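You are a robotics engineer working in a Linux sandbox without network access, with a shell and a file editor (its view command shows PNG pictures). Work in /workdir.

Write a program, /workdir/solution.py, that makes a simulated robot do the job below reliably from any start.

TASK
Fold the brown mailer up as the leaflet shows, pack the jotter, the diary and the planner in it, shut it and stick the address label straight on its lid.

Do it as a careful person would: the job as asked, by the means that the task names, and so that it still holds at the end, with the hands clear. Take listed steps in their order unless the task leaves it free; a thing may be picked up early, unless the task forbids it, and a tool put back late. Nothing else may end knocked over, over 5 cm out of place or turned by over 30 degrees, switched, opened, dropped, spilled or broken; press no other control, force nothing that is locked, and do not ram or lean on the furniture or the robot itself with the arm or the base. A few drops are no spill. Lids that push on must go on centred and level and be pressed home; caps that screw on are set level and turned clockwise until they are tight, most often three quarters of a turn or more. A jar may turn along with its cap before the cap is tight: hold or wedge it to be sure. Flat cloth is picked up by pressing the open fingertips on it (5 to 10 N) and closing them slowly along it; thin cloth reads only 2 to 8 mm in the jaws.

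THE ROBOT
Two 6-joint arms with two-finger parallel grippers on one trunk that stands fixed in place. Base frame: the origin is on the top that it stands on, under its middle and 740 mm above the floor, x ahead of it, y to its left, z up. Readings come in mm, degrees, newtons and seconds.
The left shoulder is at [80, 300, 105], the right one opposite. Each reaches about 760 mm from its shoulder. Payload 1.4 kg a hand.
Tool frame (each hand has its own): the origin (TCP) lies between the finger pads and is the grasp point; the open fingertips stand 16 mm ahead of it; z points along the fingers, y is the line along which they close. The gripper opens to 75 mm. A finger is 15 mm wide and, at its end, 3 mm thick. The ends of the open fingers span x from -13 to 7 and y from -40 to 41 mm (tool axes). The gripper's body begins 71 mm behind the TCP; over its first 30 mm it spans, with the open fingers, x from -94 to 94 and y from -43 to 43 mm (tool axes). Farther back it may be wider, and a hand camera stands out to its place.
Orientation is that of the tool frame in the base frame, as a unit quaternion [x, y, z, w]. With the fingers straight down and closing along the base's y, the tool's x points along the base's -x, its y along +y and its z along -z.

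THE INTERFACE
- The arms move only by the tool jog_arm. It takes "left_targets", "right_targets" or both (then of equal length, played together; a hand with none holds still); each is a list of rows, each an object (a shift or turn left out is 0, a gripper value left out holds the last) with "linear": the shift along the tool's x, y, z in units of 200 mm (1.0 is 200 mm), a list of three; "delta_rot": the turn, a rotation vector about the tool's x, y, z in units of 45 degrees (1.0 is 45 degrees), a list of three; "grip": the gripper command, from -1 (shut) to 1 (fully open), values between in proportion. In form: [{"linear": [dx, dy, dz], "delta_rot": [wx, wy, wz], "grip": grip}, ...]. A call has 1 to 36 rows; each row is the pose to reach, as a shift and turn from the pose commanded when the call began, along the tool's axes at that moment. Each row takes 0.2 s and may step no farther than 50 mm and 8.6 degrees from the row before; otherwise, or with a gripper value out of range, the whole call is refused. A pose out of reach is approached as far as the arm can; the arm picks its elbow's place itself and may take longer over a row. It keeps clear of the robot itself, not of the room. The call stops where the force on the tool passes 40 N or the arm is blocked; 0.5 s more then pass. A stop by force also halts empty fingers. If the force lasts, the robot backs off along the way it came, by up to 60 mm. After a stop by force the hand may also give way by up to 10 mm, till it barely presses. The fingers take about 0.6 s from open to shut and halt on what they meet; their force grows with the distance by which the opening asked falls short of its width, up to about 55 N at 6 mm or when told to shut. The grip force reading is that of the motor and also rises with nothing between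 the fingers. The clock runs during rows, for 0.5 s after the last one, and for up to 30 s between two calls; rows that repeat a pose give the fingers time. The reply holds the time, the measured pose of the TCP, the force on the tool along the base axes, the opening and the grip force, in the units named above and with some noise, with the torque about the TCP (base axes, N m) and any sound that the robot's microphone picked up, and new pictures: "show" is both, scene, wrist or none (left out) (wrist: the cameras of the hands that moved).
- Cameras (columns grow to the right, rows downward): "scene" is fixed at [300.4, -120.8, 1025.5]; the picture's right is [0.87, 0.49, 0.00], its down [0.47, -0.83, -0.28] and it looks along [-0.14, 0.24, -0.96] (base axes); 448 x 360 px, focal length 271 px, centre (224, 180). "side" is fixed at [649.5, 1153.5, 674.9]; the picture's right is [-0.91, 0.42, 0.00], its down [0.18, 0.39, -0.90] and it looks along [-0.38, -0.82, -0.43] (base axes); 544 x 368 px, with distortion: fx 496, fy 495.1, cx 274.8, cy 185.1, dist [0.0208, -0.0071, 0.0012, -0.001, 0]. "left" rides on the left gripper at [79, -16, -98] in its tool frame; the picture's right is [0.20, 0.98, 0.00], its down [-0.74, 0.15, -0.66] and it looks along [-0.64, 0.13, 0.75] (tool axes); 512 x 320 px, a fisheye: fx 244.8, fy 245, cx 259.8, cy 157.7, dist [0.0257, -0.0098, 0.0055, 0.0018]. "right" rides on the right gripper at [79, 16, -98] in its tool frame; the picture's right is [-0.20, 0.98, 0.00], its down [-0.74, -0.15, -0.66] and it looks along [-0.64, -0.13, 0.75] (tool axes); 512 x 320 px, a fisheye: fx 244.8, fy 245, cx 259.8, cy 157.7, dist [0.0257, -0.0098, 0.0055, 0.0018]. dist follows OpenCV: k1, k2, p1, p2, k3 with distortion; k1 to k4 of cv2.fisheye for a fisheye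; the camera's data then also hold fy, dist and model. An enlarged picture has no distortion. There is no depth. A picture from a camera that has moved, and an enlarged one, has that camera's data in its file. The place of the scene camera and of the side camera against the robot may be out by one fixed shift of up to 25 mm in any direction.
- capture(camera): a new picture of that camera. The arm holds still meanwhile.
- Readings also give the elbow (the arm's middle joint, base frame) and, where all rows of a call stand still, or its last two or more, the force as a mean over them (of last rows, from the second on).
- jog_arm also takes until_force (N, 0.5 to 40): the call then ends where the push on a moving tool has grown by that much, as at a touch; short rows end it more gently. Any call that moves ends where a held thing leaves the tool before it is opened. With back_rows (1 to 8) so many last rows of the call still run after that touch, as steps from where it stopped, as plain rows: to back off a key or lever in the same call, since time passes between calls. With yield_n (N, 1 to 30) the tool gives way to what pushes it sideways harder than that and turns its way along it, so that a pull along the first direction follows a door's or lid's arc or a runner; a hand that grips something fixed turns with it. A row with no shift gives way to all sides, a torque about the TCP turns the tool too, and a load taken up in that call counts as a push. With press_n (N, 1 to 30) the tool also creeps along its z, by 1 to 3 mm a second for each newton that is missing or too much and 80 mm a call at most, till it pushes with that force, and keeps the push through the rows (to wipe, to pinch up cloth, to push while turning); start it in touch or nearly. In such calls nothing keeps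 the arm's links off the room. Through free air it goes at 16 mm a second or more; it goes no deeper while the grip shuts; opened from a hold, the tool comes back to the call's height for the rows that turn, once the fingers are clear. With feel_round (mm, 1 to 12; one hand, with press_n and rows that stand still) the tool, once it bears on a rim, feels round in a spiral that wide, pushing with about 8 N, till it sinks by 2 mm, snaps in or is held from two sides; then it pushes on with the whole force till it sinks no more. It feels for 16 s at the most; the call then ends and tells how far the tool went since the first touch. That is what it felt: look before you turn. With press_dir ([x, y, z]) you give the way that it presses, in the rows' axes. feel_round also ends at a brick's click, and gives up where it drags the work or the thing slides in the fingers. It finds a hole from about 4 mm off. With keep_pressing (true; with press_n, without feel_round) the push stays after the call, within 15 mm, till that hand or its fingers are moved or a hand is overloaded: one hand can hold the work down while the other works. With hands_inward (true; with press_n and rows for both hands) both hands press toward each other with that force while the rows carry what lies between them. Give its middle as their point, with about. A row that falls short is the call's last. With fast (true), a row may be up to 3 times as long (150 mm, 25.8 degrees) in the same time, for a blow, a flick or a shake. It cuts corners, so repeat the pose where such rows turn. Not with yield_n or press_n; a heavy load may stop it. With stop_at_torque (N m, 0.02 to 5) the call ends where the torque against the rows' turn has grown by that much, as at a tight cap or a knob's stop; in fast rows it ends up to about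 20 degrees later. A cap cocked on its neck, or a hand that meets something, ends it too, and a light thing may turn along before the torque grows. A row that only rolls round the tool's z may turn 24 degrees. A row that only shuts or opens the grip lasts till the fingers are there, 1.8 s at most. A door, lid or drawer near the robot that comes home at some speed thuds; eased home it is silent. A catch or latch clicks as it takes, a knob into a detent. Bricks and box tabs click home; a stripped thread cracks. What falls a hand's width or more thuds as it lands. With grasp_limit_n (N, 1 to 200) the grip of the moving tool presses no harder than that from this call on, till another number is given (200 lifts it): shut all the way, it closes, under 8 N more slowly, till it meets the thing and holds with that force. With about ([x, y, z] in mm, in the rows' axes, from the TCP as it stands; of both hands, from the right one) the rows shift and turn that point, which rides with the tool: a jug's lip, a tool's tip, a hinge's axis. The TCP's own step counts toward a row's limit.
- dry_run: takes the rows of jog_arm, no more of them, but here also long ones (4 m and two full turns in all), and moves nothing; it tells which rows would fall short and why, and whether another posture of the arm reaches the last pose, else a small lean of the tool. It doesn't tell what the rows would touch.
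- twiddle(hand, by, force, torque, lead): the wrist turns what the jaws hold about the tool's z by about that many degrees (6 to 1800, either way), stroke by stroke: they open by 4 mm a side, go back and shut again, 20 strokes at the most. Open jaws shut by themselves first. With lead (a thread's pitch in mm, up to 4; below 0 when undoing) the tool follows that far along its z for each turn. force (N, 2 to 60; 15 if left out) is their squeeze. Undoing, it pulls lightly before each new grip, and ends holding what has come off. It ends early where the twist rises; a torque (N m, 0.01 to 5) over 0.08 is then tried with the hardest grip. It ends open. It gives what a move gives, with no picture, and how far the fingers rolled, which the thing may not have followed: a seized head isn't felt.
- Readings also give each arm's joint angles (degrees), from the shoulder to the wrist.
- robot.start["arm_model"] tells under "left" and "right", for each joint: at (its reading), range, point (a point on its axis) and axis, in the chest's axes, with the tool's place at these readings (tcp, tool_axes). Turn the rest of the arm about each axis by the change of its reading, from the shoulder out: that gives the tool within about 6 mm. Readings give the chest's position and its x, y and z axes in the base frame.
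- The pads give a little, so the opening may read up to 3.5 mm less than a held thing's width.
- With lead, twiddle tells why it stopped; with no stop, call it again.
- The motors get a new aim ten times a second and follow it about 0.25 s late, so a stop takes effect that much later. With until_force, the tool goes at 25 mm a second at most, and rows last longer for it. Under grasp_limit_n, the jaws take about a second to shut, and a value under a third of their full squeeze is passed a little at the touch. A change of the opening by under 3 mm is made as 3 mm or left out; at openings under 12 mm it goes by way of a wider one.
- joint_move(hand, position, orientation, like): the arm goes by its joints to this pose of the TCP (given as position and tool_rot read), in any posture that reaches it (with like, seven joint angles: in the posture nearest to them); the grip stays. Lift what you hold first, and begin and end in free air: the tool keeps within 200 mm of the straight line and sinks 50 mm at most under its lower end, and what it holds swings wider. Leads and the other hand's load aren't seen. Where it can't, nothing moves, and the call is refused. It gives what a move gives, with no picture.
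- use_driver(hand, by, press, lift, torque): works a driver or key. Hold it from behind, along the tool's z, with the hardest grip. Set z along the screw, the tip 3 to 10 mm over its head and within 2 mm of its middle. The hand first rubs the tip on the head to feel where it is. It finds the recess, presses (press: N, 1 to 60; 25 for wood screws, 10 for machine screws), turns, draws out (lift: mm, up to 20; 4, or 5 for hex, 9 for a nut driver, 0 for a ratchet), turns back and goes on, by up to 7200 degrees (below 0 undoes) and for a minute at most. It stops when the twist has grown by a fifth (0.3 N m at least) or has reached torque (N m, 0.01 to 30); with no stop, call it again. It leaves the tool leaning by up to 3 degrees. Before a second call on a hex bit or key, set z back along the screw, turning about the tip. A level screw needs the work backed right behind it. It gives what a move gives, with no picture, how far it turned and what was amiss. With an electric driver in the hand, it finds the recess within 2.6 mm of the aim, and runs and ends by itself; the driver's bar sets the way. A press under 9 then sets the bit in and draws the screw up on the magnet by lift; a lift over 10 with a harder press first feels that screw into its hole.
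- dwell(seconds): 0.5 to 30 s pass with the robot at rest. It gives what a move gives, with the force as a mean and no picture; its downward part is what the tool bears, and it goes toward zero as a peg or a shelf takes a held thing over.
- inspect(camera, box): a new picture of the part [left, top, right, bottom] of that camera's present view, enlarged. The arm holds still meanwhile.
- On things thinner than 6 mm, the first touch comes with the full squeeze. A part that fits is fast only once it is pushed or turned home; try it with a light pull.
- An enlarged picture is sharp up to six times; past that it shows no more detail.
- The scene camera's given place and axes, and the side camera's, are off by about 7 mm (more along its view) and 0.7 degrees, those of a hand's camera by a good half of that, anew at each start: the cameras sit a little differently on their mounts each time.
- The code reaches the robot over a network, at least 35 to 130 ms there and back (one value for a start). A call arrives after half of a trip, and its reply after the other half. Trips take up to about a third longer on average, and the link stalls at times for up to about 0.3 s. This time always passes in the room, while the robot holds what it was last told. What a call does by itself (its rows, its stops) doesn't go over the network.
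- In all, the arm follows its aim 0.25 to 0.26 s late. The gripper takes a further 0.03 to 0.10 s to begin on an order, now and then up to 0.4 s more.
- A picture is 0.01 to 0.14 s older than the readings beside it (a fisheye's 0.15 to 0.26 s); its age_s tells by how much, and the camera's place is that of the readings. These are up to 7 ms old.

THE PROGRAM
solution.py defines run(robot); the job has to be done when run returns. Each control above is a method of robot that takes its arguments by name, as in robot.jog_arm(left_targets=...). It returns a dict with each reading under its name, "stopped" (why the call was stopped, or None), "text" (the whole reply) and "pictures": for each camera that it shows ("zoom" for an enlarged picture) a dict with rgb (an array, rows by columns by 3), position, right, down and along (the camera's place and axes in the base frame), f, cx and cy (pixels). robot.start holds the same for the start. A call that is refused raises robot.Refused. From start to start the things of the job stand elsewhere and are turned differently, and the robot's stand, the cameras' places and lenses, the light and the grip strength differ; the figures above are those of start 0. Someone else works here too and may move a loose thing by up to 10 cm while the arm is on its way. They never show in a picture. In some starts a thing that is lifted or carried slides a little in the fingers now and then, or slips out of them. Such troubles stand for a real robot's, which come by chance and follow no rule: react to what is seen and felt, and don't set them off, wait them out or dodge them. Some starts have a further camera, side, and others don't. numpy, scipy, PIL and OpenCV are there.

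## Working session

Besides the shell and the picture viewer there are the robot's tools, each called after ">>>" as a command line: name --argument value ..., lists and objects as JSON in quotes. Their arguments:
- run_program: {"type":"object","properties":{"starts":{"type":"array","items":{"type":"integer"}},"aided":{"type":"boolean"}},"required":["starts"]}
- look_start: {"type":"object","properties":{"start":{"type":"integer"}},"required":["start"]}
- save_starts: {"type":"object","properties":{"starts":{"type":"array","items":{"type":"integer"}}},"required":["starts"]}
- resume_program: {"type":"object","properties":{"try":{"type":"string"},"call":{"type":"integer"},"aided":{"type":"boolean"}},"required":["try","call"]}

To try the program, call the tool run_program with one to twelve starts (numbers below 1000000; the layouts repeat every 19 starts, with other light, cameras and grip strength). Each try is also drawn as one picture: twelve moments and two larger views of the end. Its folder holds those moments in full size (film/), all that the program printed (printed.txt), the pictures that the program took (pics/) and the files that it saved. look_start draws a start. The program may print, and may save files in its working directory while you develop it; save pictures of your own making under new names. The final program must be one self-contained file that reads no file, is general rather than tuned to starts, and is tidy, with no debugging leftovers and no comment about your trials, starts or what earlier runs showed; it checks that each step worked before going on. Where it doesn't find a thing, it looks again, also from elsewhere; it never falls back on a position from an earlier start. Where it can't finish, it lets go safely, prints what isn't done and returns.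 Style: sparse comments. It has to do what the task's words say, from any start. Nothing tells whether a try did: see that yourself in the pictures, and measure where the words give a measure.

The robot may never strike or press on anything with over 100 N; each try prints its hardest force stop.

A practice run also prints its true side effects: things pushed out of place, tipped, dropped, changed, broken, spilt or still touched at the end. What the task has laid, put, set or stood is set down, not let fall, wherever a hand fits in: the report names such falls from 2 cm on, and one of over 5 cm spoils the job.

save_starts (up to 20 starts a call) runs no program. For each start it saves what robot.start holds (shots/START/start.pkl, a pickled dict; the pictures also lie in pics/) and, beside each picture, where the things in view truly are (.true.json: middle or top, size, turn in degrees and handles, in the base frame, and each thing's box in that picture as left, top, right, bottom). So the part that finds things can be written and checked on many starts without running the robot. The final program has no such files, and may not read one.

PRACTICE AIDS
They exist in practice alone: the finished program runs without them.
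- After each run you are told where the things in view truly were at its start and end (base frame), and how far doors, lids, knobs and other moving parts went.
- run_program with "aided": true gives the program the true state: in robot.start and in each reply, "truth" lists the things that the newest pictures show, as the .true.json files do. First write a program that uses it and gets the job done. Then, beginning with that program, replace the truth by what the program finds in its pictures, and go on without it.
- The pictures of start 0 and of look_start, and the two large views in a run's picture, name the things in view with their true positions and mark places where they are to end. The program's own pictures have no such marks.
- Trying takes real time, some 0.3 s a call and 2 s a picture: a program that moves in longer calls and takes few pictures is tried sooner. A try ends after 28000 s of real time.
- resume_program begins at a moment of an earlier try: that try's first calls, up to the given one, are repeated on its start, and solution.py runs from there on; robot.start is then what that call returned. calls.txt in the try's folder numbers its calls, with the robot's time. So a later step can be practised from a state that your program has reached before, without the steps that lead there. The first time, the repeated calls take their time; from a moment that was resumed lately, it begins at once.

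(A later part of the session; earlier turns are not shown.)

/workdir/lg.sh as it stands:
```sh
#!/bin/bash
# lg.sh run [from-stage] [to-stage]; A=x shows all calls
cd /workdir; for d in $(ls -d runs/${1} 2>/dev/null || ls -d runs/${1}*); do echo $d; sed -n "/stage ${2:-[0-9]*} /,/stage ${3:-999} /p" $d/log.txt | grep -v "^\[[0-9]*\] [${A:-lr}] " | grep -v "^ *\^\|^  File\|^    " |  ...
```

```bash
cd /workdir && sed -n 330,800p src/job.py
```

```text
            self.right.travel(pose((290, 30, 170), toward(55, 25)))
            yield self.eyes.scene([middle[:3, 3]], 150, 15)
            yield from self.eyes.peer(self.right, [middle[:3, 3]])

        for view in views():
            dark, T = match(view, -view.light, middle, (-12, 12, -12, 12), [(-36, 36, -36, 36)], 90, [0], 3, 9)
            self.note('clutter', dark, T is not None and T[:2, 3], self.thing('spare roller') and apply(self.gauge, self.thing('spare roller')['centre']))
            if dark > 0.5:
                return self.clutter.append(T[:3, 3])

    def clear_table(self):
        for name in COVERS:
            self.find_book(name)
        self.find_clutter()
        for name in sorted(COVERS, key=lambda name: -self.books[name][0, 3]):
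            self.park(name)
        self.rest(self.right)

    def stroke(self, arm, path, width, force):
        """Moves the fingertips along the table, pressing."""
        arm.travel(arm.eased(shift(path[0], (0, 0, 30))), width)
        try:
            arm.line(path[0], step=10)
            arm.follow([path[0]] * 5 + stepped(path, 8, 3), hold=2, press_n=force, press_dir=(-path[0][2, :3]).tolist())
            away = vec(0, 0, 35)
        except Trouble:
            away = (path[0] - arm.T)[:3, 3] / 2 + (0, 0, 35)
        arm.told, arm.goal = arm.shown, arm.T
        arm.line(arm.eased(shift(arm.T, away)))

    def slide_blank(self):
        """Turns the flat blank by its edge and draws it forward until the front wall juts over the table's edge."""
        for _ in range(20):
            self.look(far=True)
            M, turn = self.M, wrap(-22 - yaw_of(self.M))
            side = -np.sign(turn)
            if abs(turn) > 5:
                way = vec(self.edge - 25 - apply(M, (68, -205, 0))[0], 150 - M[1, 3], 0)
            else:
                way = vec(self.edge + 34, 37, 0) - apply(M, (124, -72, 0))
            if abs(turn) > 5 and -15 < way[0] < 60 and abs(way[1]) < 80:
                path, turn = [pose(apply(M, (side * 68, -205, 17)), toward(60, 0))], np.clip(turn, -24, 24)
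                for t in np.linspace(0, 1, 8):
                    path.append(shift(path[-1], -side * (16 + abs(turn) / 0.18) / 8 * rot(EZ, t * turn) @ M[:3, 0]))
                self.rest(self.left)
                self.stroke(self.right, path, 0, 2)
                self.rest(self.right)
            elif abs(way[0]) > 5 or abs(way[1]) > 20:
                way[1] *= abs(way[1]) > 12
                far = np.linalg.norm(way)
                way *= (min(1.15 * far, 120) + min(19, 10 + far)) / far
                spots = [pose(apply(M, (x, y, CARD + 17)), toward(0, 0, roll)) for y in (0, -35, -70) for x in (-15, 20) for roll in (90, -90)]
                G = max(spots, key=lambda G: min(self.room(self.left, [G, shift(G, way)], 75, False), 15))
                self.stroke(self.left, [G, shift(G, way)], 75, 11)
            else:
                return self.rest(self.left)
        raise Trouble('the blank does not follow the fingers')

    def raise_front(self):
        arm, hold = self.right, pose((112, -72, CARD / 2), aim(rot(EZ, 133) @ EX, y=EZ))

        def at(a):
            return shift(panel(self.M, 'front', front=a) @ hold, (0, 0, min(4, a / 15)))

        for _ in range(3):
            self.slide_blank()
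            first = max(25, round(self.folds.get('front', 0)))
            arm.travel(at(first) @ pose((0, 0, -45)), 75)
            if self.in_place():
                arm.line(at(first), step=10)
                if arm.grip(0) > 1:
                    arm.follow([at(a) for a in range(first + 5, 121, 5)], hold=15)
                    arm.follow([at(a) for a in range(115, 69, -5)])
                    self.folds['front'] = 63
                    self.creases |= {'front', 'front ear+', 'front ear-'}
                arm.grip(50)
                arm.withdraw()
            self.rest(arm)
            self.look('front')
            if self.folds.get('front', 0) > 45:
                return
        raise Trouble('the front wall does not stay up')

    def take_front(self, y, lean, angle):
        """The left hand takes the front wall from above; self.held is its pose on that wall."""
        arm, self.hold = self.left, (y, lean, angle)
        if arm.bears:
            self.let_go()
            self.look()
        self.held = pose((104, y, CARD / 2), aim(rot(EZ, 180 + np.sign(y) * lean) @ EX, x=np.sign(y) * EY))

        def slack():
            return (self.holder_pose(self.M) - self.holder_pose(self.M, angle))[:3, 3] * (1, 1, 0)

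        def grasp():
            return shift(self.holder_pose(self.M, angle), slack())

        for _ in range(3):
            self.M = level(self.M)
            self.approach(arm, lambda: grasp() @ pose((0, 0, -55)), self.jaws)
            with suppress(Trouble):
                arm.line(grasp(), step=10)
                if 1 < arm.grip(0) < 8:
                    self.M, self.folds['front'], self.borne, arm.bears = shift(self.M, slack()), angle, 0, True
                    return
            self.let_go()
            self.rest(arm)
            self.look('front')
        raise Trouble('the front wall is not between the fingers')

    def holder_pose(self, M, angle=None):
        return panel(M, 'front', front=self.folds['front'] if angle is None else angle) @ self.held

    def move_box(self, *goals, lift=2):
        """Moves the box by its front wall, and takes that again if it slips."""
        arm = self.left
        for _ in range(3):
            if not arm.bears:
                self.take_front(*self.hold)
            path, hand = stepped([self.M, *goals], 10, 4), inv(self.M) @ shift(arm.goal, (0, 0, self.borne))
            try:
                arm.follow([shift(M @ hand, (0, 0, lift)) for M in path] + [path[-1] @ hand], hold=1)
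                self.M, self.borne = goals[-1], 0
                return
            except Trouble:
                if arm.opening > 1:
                    raise
            self.M = level(arm.T @ inv(hand))
            self.let_go()
            self.look(far=True)
            goals = path[int(np.argmin([sum(gap(M, self.M)) for M in path])):]
        raise Trouble('the box keeps slipping')

    def let_go(self):
        self.left.bears = False
        self.left.grip(self.jaws - 8)
        self.left.withdraw(55)

    def set_front(self):
        self.take_front(45, 12, 80)
        self.move_box(flat_pose(352, 138, 0))
        self.left.follow([shift(self.holder_pose(self.M, a), (0, 0, 2)) for a in range(85, 156, 5)])
        self.wait(25)
        self.left.follow([self.holder_pose(self.M, a) for a in range(150, 89, -5)])
        self.folds.update({'front': 90, 'front ear+': -14, 'front ear-': -14})

    def pinch_panel(self, arm, place, width, run, *free, **how):
        for _ in range(3):
            self.look(*free, **how)
            with suppress(Trouble):
                arm.travel(place() @ pose((0, 0, -run)), width)
                arm.line(place(), step=10)
                if arm.grip(0) > 1:
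                    return
                arm.grip(width)
                arm.withdraw(run)
            self.rest(arm)
            width = 70
        raise Trouble('the card is not between the fingers')

    def raise_back(self):
        arm, M = self.right, self.M
        self.move_box(M @ hinge(vec(0, 236, 0), -EX, 20), lift=0)
        self.M, self.folds['front'] = shift(self.M @ hinge(vec(59, 0, 0), EY, -6), (0, 0, -4)), 84
        hold = pose((-103, -133, CARD / 2), aim(rot(EZ, 67) @ EX, x=EX))
        self.pinch_panel(arm, lambda: panel(self.M, 'back ear-', **self.folds) @ hold, 55, 32, tilted=True)
        self.let_go()
        self.left.travel(pose((220, 720, 230), toward(70, 35)))

        def box(t, pitch):
            return M @ flat_pose(-72 * t, -6 - 12 * t, -12 * t) @ hinge(vec(59, 0, 0), EY, pitch)

        def at(a, t, pitch):
            return panel(box(t, pitch), 'back ear-', **{'back': a, 'back ear-': np.interp(a, (122, 165), (0, -36))}) @ hold

        arm.line(at(0, 0, 34), step=8, turn=4)
        arm.follow([at(a, min(1, a / 70), np.interp(a, (0, 90), (34, 22))) for a in range(5, 166, 4)], hold=3)
        self.wait(30)
        arm.follow([at(a, 1, np.interp(a, (90, 120), (6, 22))) for a in range(160, 89, -5)], hold=1)
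        arm.grip(40)
        arm.withdraw()
        self.M = M @ flat_pose(-80, -13, -6)
        self.folds.update(front=87, back=85, lid=-6)
        self.creases |= {'back', 'lid', 'back ear-', 'back ear+'}
        self.rest(arm)
        self.look('back', 'lid', 'front')
        if min(self.folds['back'], self.folds['front']) < 70:
            raise Trouble('the front and back walls do not stay up')
        self.folds.update(back=84, lid=self.folds['lid'] + self.folds['back'] - 84)
        self.creases.remove('back')

    def hold_for(self, s):
        self.rest(self.right)
        self.take_front(*(78, 22, 86) if s < 0 else (-68, 22, 89))
        if s < 0:
            self.move_box(flat_pose(275, 145, 5))
        else:
            tip = hinge(vec(0, -100, 0), EX, 4)
            self.move_box(self.M @ tip, flat_pose(290, 110, -100) @ tip, flat_pose(305, 110, -150) @ tip,
                          flat_pose(275, 160, 168) @ tip, flat_pose(275, 160, 168))
        self.bear_down()
        self.look()

    def bear_down(self):
        arm, self.borne = self.left, 2
        arm.goal = shift(arm.goal, (0, 0, max(0, arm.T[2, 3] - arm.goal[2, 3])))
        arm.settle()
        arm.line(shift(arm.goal, (0, 0, -self.borne)))

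    def regrip(self, angle):
        """The wall turns a little between the pads whenever they bear the box."""
        self.left.grip(30)
        self.look('front', 'outer-', 'outer+')
        self.M, self.folds['front'], self.borne = level(self.M), angle, 0
        self.left.line(self.holder_pose(self.M))
        self.left.settle()
        self.left.grip(0)
        self.bear_down()

    def fold_ear(self, s, end):
        arm, name = self.right, f'{end} ear{SIGN[s]}'
        x, first, last = (-99, vec(80, 60, 70), vec(135, 50, 20)) if end == 'back' else (95, vec(95, 45, 0), vec(62, 50, -12))
        wall = self.folds[end]

        def at(a):
            az, lean, roll = first + (last - first) * max(a, 0) / 165
            folds = {name: a, end: np.interp(a, (90, 160), (wall, min(wall, 68) if end == 'back' and s < 0 else wall - 2))}
            p = apply(panel(self.M, name, **folds), (x, s * 136, -4))
            return tip_at(p, self.M[:3, :3] @ toward(-s * az, lean, -s * roll))

        if not self.left.bears:
            self.hold_for(s)
        arm.travel(at(-30) @ pose((0, 0, -50)), 0)
        arm.line(at(-30), step=10)
        if arm.lag > 9:
            raise Trouble('the finger does not get behind an ear')
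        arm.follow([at(a) for a in range(-22, 169, 10)])
        followed = arm.lag < 18
        self.wait(20 if followed else 0.5)
        arm.follow([at(a) for a in range(155, 49, -15)])
        arm.withdraw(70)
        if followed:
            self.folds.update({name: 97, end: min(wall, 68) if end == 'back' and s < 0 else wall})
            self.look()
        folded, straight = (misfit(self.view, self.M, {**self.folds, name: a}) for a in (92, -8))
        self.note('ear', 1000 * (straight - folded))
        if not followed or straight < folded - 0.005:
            self.folds[name] = -8
            raise Trouble('an ear does not fold in')

    def right_back(self):
        """Folding its first ear has pushed the back wall outward: a push on the wing sets it upright again."""
        arm = self.right

        def at(a, off):
            return tip_at(apply(panel(self.M, 'back', back=a), (-190, -122, -off)), self.M[:3, :3] @ toward(70, 50, 45))

        self.move_box(flat_pose(275, 145, 5))
        self.look()
        start = at(self.folds['back'] - 8, 9)
        arm.travel(start @ pose((0, 0, -45)), 0)
        arm.line(start, at(80, 3), at(97, 3), step=10, hold=3)
        arm.line(at(76, 9), at(76, 9) @ pose((0, 0, -45)))
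        self.folds['back'] = 85
        self.rest(arm)

    def set_for_roll(self, s):
        if s < 0:
            self.right_back()
        self.move_box(flat_pose(265, 155, -35) if s < 0 else flat_pose(275, 150, 170))
        self.regrip(90)

    def raise_flap(self, s):
        """The left hand tips the box so that the right fingers get under the side flap and lift it."""
        arm, name, M = self.right, 'outer' + SIGN[s], flat_pose(275, 145, 5) if s < 0 else flat_pose(275, 160, 182)

        def at(u, z, lean):
            past_wing = np.interp(z, (60, 95), (0, 10 if s > 0 else 0))
            return M @ tip_at((past_wing, s * (98 + u), z), rot(EX, -s * lean) @ rot(EY, 2 * past_wing) @ aim(-EZ, x=s * EX))

        arc = [at(105 * math.cos(a), 105 * math.sin(a), 60 - 6 * a) for a in np.radians(range(23, 96, 6))]
        self.creases.add(name)
        for more in (0, 3, 6):
            self.move_box(M, M @ hinge(vec(0, -s * (236 if s < 0 else 100), 0), s * EX, more + (11 if s < 0 else 14)))
            arm.travel(at(170, 60, 58), 0)
            arm.line(at(165, 36, 58), at(100, 34, 58), step=10)
            self.move_box(M, lift=0)
            arm.follow(arc, hold=15)
            arm.follow(arc[:1:-2] + [at(125, 80, 58)])
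            self.folds[name] = 46
            self.rest(arm)
            self.look(name)
            self.note('flap', misfit(self.view, self.M, self.folds) * 100, misfit(self.view, self.M, {**self.folds, name: 3}) * 100)
            if self.folds[name] > 20 and misfit(self.view, self.M, self.folds) < misfit(self.view, self.M, {**self.folds, name: 3}):
                return
            self.folds[name] = 3
            self.regrip(self.folds['front'])
        raise Trouble('the side flap does not stay up')

    def roll_side(self, s):
        self.look()
        arm, M, tag = self.right, level(self.M), SIGN[s]

        def at(u, z, lean, width):
            R = rot(EX, -s * lean) @ rot(EY, np.interp(lean, (15, 58), (19, 30))) @ aim(-EZ, x=EX)
            return M @ tip_at((6, s * (98 + u), z), R, (-2, -s * np.sign(R[1, 1]) * width / 2, 16))

        def rolled(phi):
            c, n = math.cos(math.radians(phi)), math.sin(math.radians(phi))
            inner = vec(-6.5 * phi / 180, 66.8) + np.interp(phi, (40, 150), (30, 44)) * vec(-n, c) + 1.5 * vec(c, n)
            span = inner - vec(1.5, np.interp(phi, (45, 90, 135, 180), (45, 42, 33, 22.8)))
            width = float(np.linalg.norm(span))
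            return at(*inner, min(58, heading(span * (-1, 1))), width), width

        arc = [at(105 * math.cos(a), 105 * math.sin(a), 58 - 5 * a, 0) for a in np.radians(range(35, 96, 6))]
        arm.travel(arc[0], 0)
        arm.follow(arc, hold=1)
        self.folds['outer' + tag], self.heard = 88, ''
        widths = [10, 20, 30, 40, 50, 52, 52]
        arm.follow([at(-9, 104 - w / 8, 50 + w / 8, w) for w in widths], widths)
        for first, squeeze in ((20, 12), (165, 17), (145, 12), (165, 20), (110, 12), (145, 17), (110, 20)):
            with suppress(Trouble):
                arm.follow(*zip(*map(rolled, range(first, 181, 5))), grasp_limit_n=200)
                arm.grip(0)
                arm.grip(0, grasp_limit_n=squeeze, hold=3)
                arm.line(shift(arm.goal, (0, 0, -18)), step=2, hold=1)
            arm.grip(20, grasp_limit_n=200)
            if self.heard.count('click') > 1:
                break
        else:
            raise Trouble('the tabs of a side wall do not click home')
        self.folds.update({name + tag: angle for name, angle in LOCKED.items()}, front=89, back=88 if s < 0 else 90)
        self.creases -= {name + tag for name in LOCKED} | ({'front'} if s > 0 else set())
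        arm.line(shift(arm.goal, (0, 0, 88)))
        self.let_go()
        self.rest(arm)
        self.look('lid')

    def set_for_packing(self):
        self.jaws, self.filled = 29, True
        self.take_front(-70, 15, 89)
        self.move_box(PACKING_PLACE)
        self.let_go()
        self.rest(self.left)

    def pack(self, name, layer):
        def place():
            self.rest(self.right)
            self.look('lid')
            if np.any(gap(self.M, PACKING_PLACE) > vec(25, 15)):
                self.set_for_packing()
                self.look('lid')
            return level(self.M) @ flat_pose(3, 0, 0, CARD + BOOK[2] * layer + 1)

        P = place()
        for _ in range(7):
            if name not in self.books:
                self.find_book(name)
            if np.all(np.abs(apply(inv(P) @ self.books[name], BOOK_BALLS[:, :3]))[:, :2] < (50, 85)):
                return self.books.pop(name)
            arm, G = self.sight_book(name, 5)
            if arm is self.left or G[2, 2] > -0.99:
                self.park(name)
                continue
            felt = self.carry_book(name, arm, G, P, 85, -55 * P[:2, 0], self.in_place)
            P = place()
            T = self.spot(self.eyes.scene([P[:3, 3]], 250), name, P, 60, 0.6 if felt else 0.45)
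            self.note('packed', name, spot_book.score, T is not None and where(inv(P) @ T))
            if felt or T is not None:
                self.books[name] = P if T is None else T
        raise Trouble(f'the {name} is not packed')

    def fold_tuck(self):
        arm = self.right
        self.rest(arm)
        self.look()
        self.take_front(-70, 15, 89)
        self.move_box(flat_pose(275, 150, 152))
        self.bear_down()

        def at(a, lid):
            K = crease_frame(self.M, {**self.folds, 'lid': lid}, 'tuck')
            return K @ pose(R=rot(EZ, a)) @ pose((38, 0, 73), rot(EY, -85) @ aim(-EX, y=EY))

        self.pinch_panel(arm, lambda: at(0, self.folds['lid']), 50, 45, 'lid')
        lid = self.folds['lid']
        arm.follow([at(a, np.interp(a, (60, 130), (lid, -24))) for a in range(5, 136, 5)])
        self.wait(15)
        arm.follow([at(a, np.interp(a, (80, 130), (6, -24))) for a in range(130, 79, -5)])
        arm.grip(30)
        arm.withdraw(50)
        self.folds.update(tuck=77, lid=-2)

    def squeeze(self, s):
        """One finger brings the wing round, the other backs the lid, until the two lie flat on each other."""
        arm, name = self.right, 'wing' + SIGN[s]

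        def at(a, give=0.0):
            r = np.interp(a, (60, 170), (reach, 32))
            tip = rot(EZ, a) @ vec(r, -1.5, 0)
            span = tip + vec(np.interp(a, (45, 90, 135, 180), (22, 25, 32, r)), 1.5, 0)
            width, lean = min(float(np.linalg.norm(span)), 68), min(42 if s > 0 else 56, 90 - heading(span))
            R = rot(EZ, -lean) @ rot(EY, 5 if s > 0 else -9) @ aim(-EX, y=s * EY)
            return crease_frame(self.M, self.folds, name) @ tip_at(tip + (0, give, -s * 180), R, (-2, s * width / 2, 16)), width

        def sweep(angles, give, **how):
            arm.follow(*map(list, zip(*(at(a, np.interp(a, (0, 20, 50, 105), (0, give, give, 0))) for a in angles))), **how)

        for reach, give in ((43, 12), (40, 9), (45, 15)):
            self.look()
            G, width = at(-22)
            arm.travel(G @ pose((0, 0, -45)), width)
            arm.line(G, step=10)
            sweep(range(-22, 66, 5), give, hold=1)
            sweep(range(65, 176, 5), give, hold=2)
            folded = 3.7 < arm.grip(0) < 11
            self.wait(25 if folded else 0.5)
            sweep(range(170, 69, -10), 0, hold=1)
            arm.withdraw(60)
            if folded:
                self.folds[name] = 104
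                return
            self.rest(arm)
        raise Trouble('a wing of the lid does not fold')

    def fold_wing(self, s):
        self.rest(self.right)
        if s > 0:
            self.take_front(1, 0, 89)
            self.move_box(flat_pose(280, 140, 135))
        else:
            self.move_box(flat_pose(290, 130, 75), flat_pose(275, 145, 10))
        self.bear_down()
        self.squeeze(s)

    def set_for_closing(self):
        self.rest(self.right)
        self.move_box(flat_pose(292, 150, 25))
        self.let_go()
        self.rest(self.left)

    def swing_lid(self):
        """One finger swings the lid down while the other keeps the tuck bent in."""
        arm, rest = self.left, np.clip(self.folds['lid'], -6, 3)

        def at(lid, tuck=114, width=None):
            K = crease_frame(self.M, {**self.folds, 'lid': lid}, 'tuck')
            lean = np.interp(lid, (5, 68, 78, 96), (30, 41, 66, 100)) + 0.42 * (114 - tuck)
            tip, out = vec(0.25 * (114 - tuck) - 36, -1.5, 0), rot(EZ, tuck) @ -EY
            width = width or (1.5 - out @ tip) / (out @ rot(EZ, -lean) @ EY)
            tip -= np.interp(tuck, (66, 85), (0, 6)) * np.interp(lid, (50, 70), (1, 0.3)) * rot(EZ, -25) @ EX
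            return K @ tip_at(tip, rot(EZ, -lean) @ rot(EY, -33) @ aim(-EX, y=EY), (-2, -width / 2, 16)), width

        def play(steps, **how):
            arm.follow(*map(list, zip(*steps)), **how)

        if self.folds['lid'] < 30:
            self.approach(arm, lambda: at(rest - 3, 64, 75)[0] @ pose((0, 0, -40)), 75)
            arm.line(at(rest - 3, 64, 75)[0], step=10)
            play([at(rest + (a - 66) / 5, a) for a in range(66, 115, 3)], hold=1)
            play(map(at, [*range(12, 69, 3), *range(68, 79, 2)]))
        else:
            self.approach(arm, lambda: shift(at(80, width=46)[0], (0, 0, 65)), 46)
        play([at(a, width=46) for a in range(80, 97, 2)], hold=3)
        self.wait(20)
        arm.line(shift(arm.goal, (0, 0, 15)), step=3)
        arm.line(shift(arm.goal, (0, 0, 50)), step=8)

    def shut(self):
        self.look()
        for _ in range(4):
```

```bash
cd /workdir && A=x W=220 ./lg.sh 089_start169 1 2 | sed -n 71,112p | cut -c1-220; ls runs/089_start169/film; grep -n "force on the tool passed" runs/089_start169/log.txt | cut -c1-600
```

```text
[113] ! 268.3 [10, -185, 33] e [-1, 7, -35] 1 F [0, -2, 1] o 13.9 {'right ': "row 1 (row 1: MEET the robot's body; short by 6.0 mm and 0.0 degrees)"}
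00_0s.png
01_37s.png
02_90s.png
03_139s.png
04_253s.png
05_360s.png
06_562s.png
07_804s.png
08_994s.png
09_1162s.png
10_1465s.png
11_1658s.png
101:[115] ! 271.0 [12, -177, 43] e [2, 8, 10] 4 F [1, 1, 5] o 59.7 {'stopped': 'stopped in row 1 (right hand): the force on the tool passed its limit at 49 N (the reading'}
```

View /workdir/runs/089_start169/film.png

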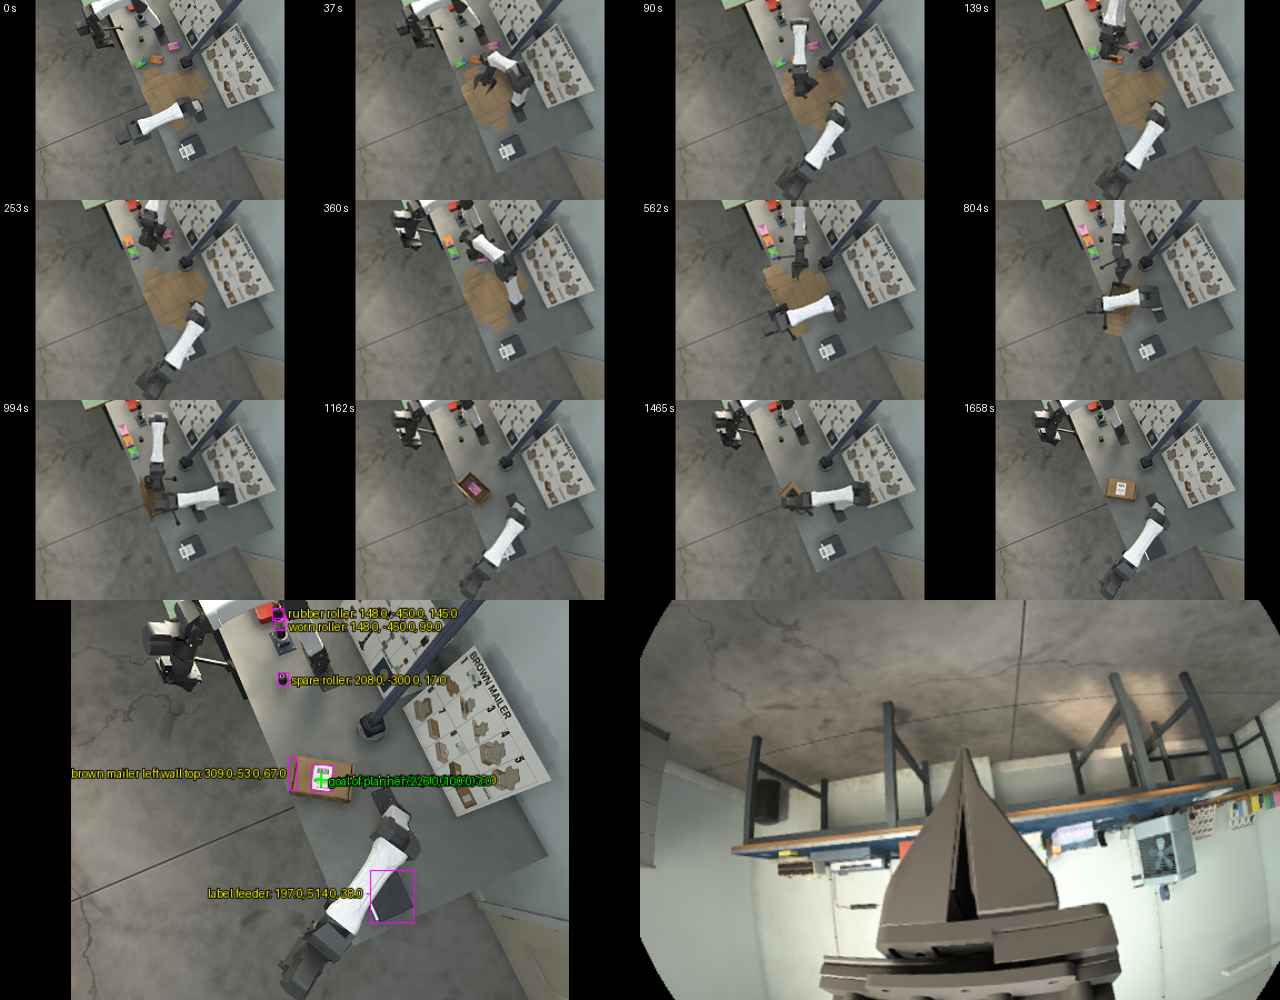

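```bash
cd /workdir && sed -n 99,150p runs/089_start169/log.txt | cut -c1-190; cat src/solids.py; cat src/base.py | head -40; cat ed.py
```

```text
[113] ! 268.3 [10, -185, 33] e [-1, 7, -35] 1 F [0, -2, 1] o 13.9 {'right hand out of re': "row 1 (row 1: the arm would meet the robot's body; short by 6.0 mm and 0.0 degrees)"}
[114] ! 269.1 [10, -185, 33] e [-1, 7, -35] 1 F [-1, -2, 2] o 13.9 {'right hand out of re': "row 1 (row 1: the arm would meet the robot's body; short by 23.0 mm and 1.0 degrees)"}
[115] ! 271.0 [12, -177, 43] e [2, 8, 10] 4 F [1, 1, 5] o 59.7 {'stopped': 'stopped in row 1 (right hand): the force on the tool passed its limit at 49 N (the reading'}
[116] r 272.0 [14, -172, 45] e [2, 5, 2] 2 F [0, 7, 15] o 73.7 
[117] r 282.4 [142, -148, 104] e [-34, -6, 1] 21 F [0, 1, 0] o 74.5 
[118] r 284.8 [174, -158, 102] e [-2, -17, -2] 4 F [0, 0, 0] o 74.5 
[119] r 285.8 [177, -142, 102] e [0, 0, -1] 0 F [0, -2, 0] o 74.5 
[120] # view planner 0.65167224 (1,-6,0) -179 t0,0
[121] r 295.2 [10, -150, 189] e [6, 20, 110] 47 F [-1, -1, -2] o 74.5 
[122] r 298.0 [4, -172, 79] e [0, -2, 0] 0 F [1, 0, 0] o 74.5 
[123] # sight planner 0.8769144 [2.5, -4.0] (-2,-2,0) 179 t0,0
[124] r 304.8 [176, -144, 148] e [-1, 4, 1] 0 F [-1, 0, 1] o 74.5 
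[125] r 305.8 [176, -147, 148] e [0, 0, 1] 0 F [2, 1, 1] o 74.5 
[126] # view planner 0.77723134 (1,-8,0) 179 t0,0
[127] r 312.0 [177, -148, 147] e [1, 0, 1] 0 F [0, 0, 0] o 13.9 
[128] r 318.6 [-2, -171, 63] e [-1, -1, -1] 0 F [0, 1, 0] o 13.9 
[129] r 320.0 [-1, -171, 33] e [-1, -1, -1] 0 F [0, 0, 2] o 13.9 
[130] r 324.0 [57, -139, 30] e [-10, -12, -4] 4 F [-2, -2, 10] o 13.9 
[131] r 325.2 [63, -129, 58] e [6, 11, -7] 3 F [0, 0, -1] o 13.9 
[132] r 326.6 [63, -128, 58] e [6, 11, -6] 4 F [0, 0, 0] o 75.1 
[133] r 330.3 [199, -157, 169] e [0, -1, 2] 0 F [0, -1, 1] o 75.1 
[134] # view planner 0.74605036 (-1,-5,0) 180 t0,0
[135] r 341.5 [501, -271, 192] e [1, -1, 2] 0 F [-2, 0, -3] o 75.1 
[136] l 342.7 [472, 547, 186] e [0, 0, 0] 0 F [1, 1, 1] o 14.2 
[137] l 350.5 [175, -131, 81] e [101, 13, 17] 5 F [1, -2, 0] o 14.2 
[138] l 353.1 [75, -144, 64] e [0, 0, 0] 0 F [1, -1, 2] o 14.2 
[139] l 354.4 [75, -144, 35] e [0, 0, 1] 0 F [1, 4, 0] o 14.2 
[140] l 358.4 [133, -106, 28] e [-8, -7, -6] 3 F [-2, -3, 8] o 13.9 
[141] l 359.6 [139, -102, 56] e [6, 4, -7] 3 F [1, -4, 0] o 14.2 
[142] l 367.6 [489, 498, 187] e [19, -42, -3] 3 F [6, 3, 3] o 14.2 
[143] l 369.4 [472, 540, 195] e [2, 0, 5] 1 F [2, 1, 1] o 14.2 
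[144] l 370.4 [469, 541, 190] e [-1, 1, 0] 0 F [-3, -2, -3] o 14.2 
[145] r 375.5 [128, -106, 77] e [0, 2, -2] 0 F [2, 2, 1] o 75.1 
[146] r 376.5 [127, -108, 80] e [-1, 0, 1] 0 F [0, -1, -1] o 75.1 
[147] # sight planner 0.85783845 [-3.0, -1.5] (-1,-1,0) 180 t0,0
[148] r 377.7 [126, -105, 65] e [-1, 0, 1] 0 F [1, -1, 1] o 75.1 
[149] r 379.9 [126, -105, 21] e [0, 0, 2] 0 F [0, 0, 2] o 75.1 
[150] r 381.5 [128, -105, 20] e [1, -1, 1] 0 F [-1, 0, 1] o 53.1 
[151] r 388.6 [300, -420, 64] e [-3, 0, 0] 0 F [-2, 0, -1] o 53.1 
[152] r 389.7 [303, -420, 64] e [0, 0, 0] 0 F [-2, 0, -2] o 53.1 
[153] r 391.7 [304, -422, 23] e [1, -2, 4] 0 F [-1, 1, 4] o 53.1 
[154] r 392.7 [304, -422, 22] e [1, -2, 3] 0 F [1, -1, 0] o 60.0 
[155] r 393.9 [304, -422, 67] e [1, -2, 3] 0 F [-1, 1, -2] o 60.0 
[156] r 400.9 [499, -267, 189] e [-1, 3, -1] 0 F [-3, -1, -2] o 60.0 
[157] r 401.9 [501, -271, 190] e [1, -1, 0] 0 F [-2, 0, -2] o 60.0 
[157] #### stage 2 raise_front 00:15:24
[159] # look 160 was (223,163,0) 5 t0,0 is (223,163,0) 5 t0,-0  | m4 err (0,-0,-0) -0 t-0,0 
[160] r 403.8 [501, -272, 190] e [1, -2, 0] 0 F [3, 0, 2] o 0.0 
[161] r 407.9 [310, -36, 48] e [1, 0, 1] 0 F [-4, -3, -1] o 0.0 
[162] r 409.2 [311, -35, 16] e [1, 1, -1] 0 F [0, 0, 1] o 0.0 
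[163] r 416.0 [172, -21, 15] e [10, -3, -2] 2 F [4, 1, 3] o 0.0 
[164] r 417.2 [166, -18, 50] e [-6, 3, -1] 2 F [-1, 0, -2] o 0.0 
def hand_balls(side, opening):
    """The hand as balls (x, y, z, radius) in tool axes."""
    finger = np.array([(-2, 2, 10, 7), (-6, 3, -3, 10), (-8, 5, -20, 13), (-28, 6, -24, 12), (-10, 10, -42, 16),
                       (-38, 10, -44, 16), (-66, 11, -52, 14)], float) + (0, opening / 2, 0, 0)
    half, s = max(31, opening / 2 + 17), -1 if side == 'left' else 1
    body = [(x, y, -72, 18) for x in (-78, -44, -10) for y in np.linspace(-half, half, 4)]
    rest = [(-44, 0, -100, 33), (-44, 0, -135, 34), (-44, 0, -166, 36),
            (15, 5 * s, -116, 10), (50, 11 * s, -112, 10), (86, 17 * s, -105, 19)]
    return np.vstack([finger, finger * (1, -1, 1, 1), body, rest])


def moved(T, balls):
    centres = balls[:, :3] @ np.swapaxes(T[..., :3, :3], -1, -2) + T[..., None, :3, 3]
    return np.concatenate([centres, np.broadcast_to(balls[:, 3:], centres.shape[:-1] + (1,))], -1)


def link_balls(kin, q):
    """The arm as sixteen balls; the last is the motor that stands out from the wrist."""
    p, t = kin.skeleton(q), np.linspace(0, 1, 8)[:, None]
    across = np.cross(EZ, p[..., :1, :] - kin.foot) / kin.shoulder.real
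    centres = [p[..., i, None, :] + u * (p[..., i + 1, None, :] - p[..., i, None, :]) for i, u in ((0, t[2:]), (1, t[1:]), (2, t[3::4]))]
    centres = np.concatenate(centres + [p[..., 3:, :] + 0.65 * np.cross(p[..., 3:, :] - p[..., 2:3, :], across)], -2)
    return np.concatenate([centres, np.full(centres.shape[:-1] + (1,), 40.0)], -1)


def ball_gap(a, b):
    a, b = a[..., :, None, :], b[..., None, :, :]
    d = np.linalg.norm(a[..., :3] - b[..., :3], axis=-1) - a[..., 3] - b[..., 3]
    return d.min((-1, -2))


def prism(T, outline, low, high):
    """The planes of a convex outline, raised from low to high in the frame T: twelve sides, then two faces."""
    hull = cv2.convexHull(np.array(outline, np.float32))[:, 0].astype(float)
    hull, sides = np.resize(hull, (12, 2)), np.resize(np.roll(hull, -1, 0) - hull, (12, 2))
    flat = sides[:, ::-1] * (1, -1) / np.linalg.norm(sides, axis=1)[:, None]
    normals = np.vstack([np.c_[flat, np.zeros(12)], EZ, -EZ]) @ T[:3, :3].T
    return np.c_[normals, np.r_[(flat * hull).sum(1), high, -low] + normals @ T[:3, 3]]


def block(T, x, y, low, high):
    return prism(T, [(x[0], y[0]), (x[1], y[0]), (x[1], y[1]), (x[0], y[1])], low, high)


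def post(p, r, high):
    return prism(pose((*p[:2], 0)), [(r * math.cos(a), r * math.sin(a)) for a in np.arange(8) * math.pi / 4], 0, high)


def solid_gaps(solids, balls):
    """The clearance between the balls and each solid."""
    planes = np.asarray(solids, np.float32).transpose(1, 0, 2)
    points = balls[..., :3].astype(np.float32)
    d = [points @ p[:, :3].T - p[:, 3] for p in planes]
    side, face = np.maximum.reduce(d[:12]), np.maximum(d[12], d[13])
    depth = np.hypot(np.maximum(side, 0), np.maximum(face, 0)) + np.minimum(np.maximum(side, face), 0)
    return (depth - balls[..., 3:]).min(-2)
import math
import re
from contextlib import suppress
from itertools import product
import numpy as np
import cv2
from scipy.spatial.transform import Rotation as Rot
from scipy.optimize import least_squares

EX, EY, EZ = np.eye(3)
DOWN = np.diag([-1.0, 1.0, -1.0])
JOINTS = [0, 1, 3, 4, 5, 6]


def vec(*a):
    return np.array(a, float)


def unit(v):
    v = np.asarray(v, float)
    return v / np.linalg.norm(v)


def rot(axis, deg):
    x, y, z = axis
    c, s = math.cos(math.radians(deg)), math.sin(math.radians(deg))
    k = 1 - c
    return np.array([[c + x * x * k, x * y * k - z * s, x * z * k + y * s],
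                     [x * y * k + z * s, c + y * y * k, y * z * k - x * s],
                     [x * z * k - y * s, y * z * k + x * s, c + z * z * k]])


def rotvec(R):
    return np.degrees(Rot.from_matrix(R).as_rotvec())


def from_rotvec(w):
    a = float(np.linalg.norm(w))
    return rot(np.asarray(w) / a, a) if a > 1e-9 else np.eye(3)

def sub(f,a,b,n=1):
    s=open(f).read(); assert s.count(a)>=1,(f,a); assert n!=1 or s.count(a)==1,(f,a,s.count(a)); open(f,'w').write(s.replace(a,b))
def cut(f,a,b,new):
    s=open(f).read(); i=s.index(a); k=s.index(b,i) if b else len(s); open(f,'w').write(s[:i]+new+s[k:])
A,J,F,Y,D,X='src/arm.py','src/job.py','src/fit.py','src/eyes.py','src/dev2.py','src/match.py'
```

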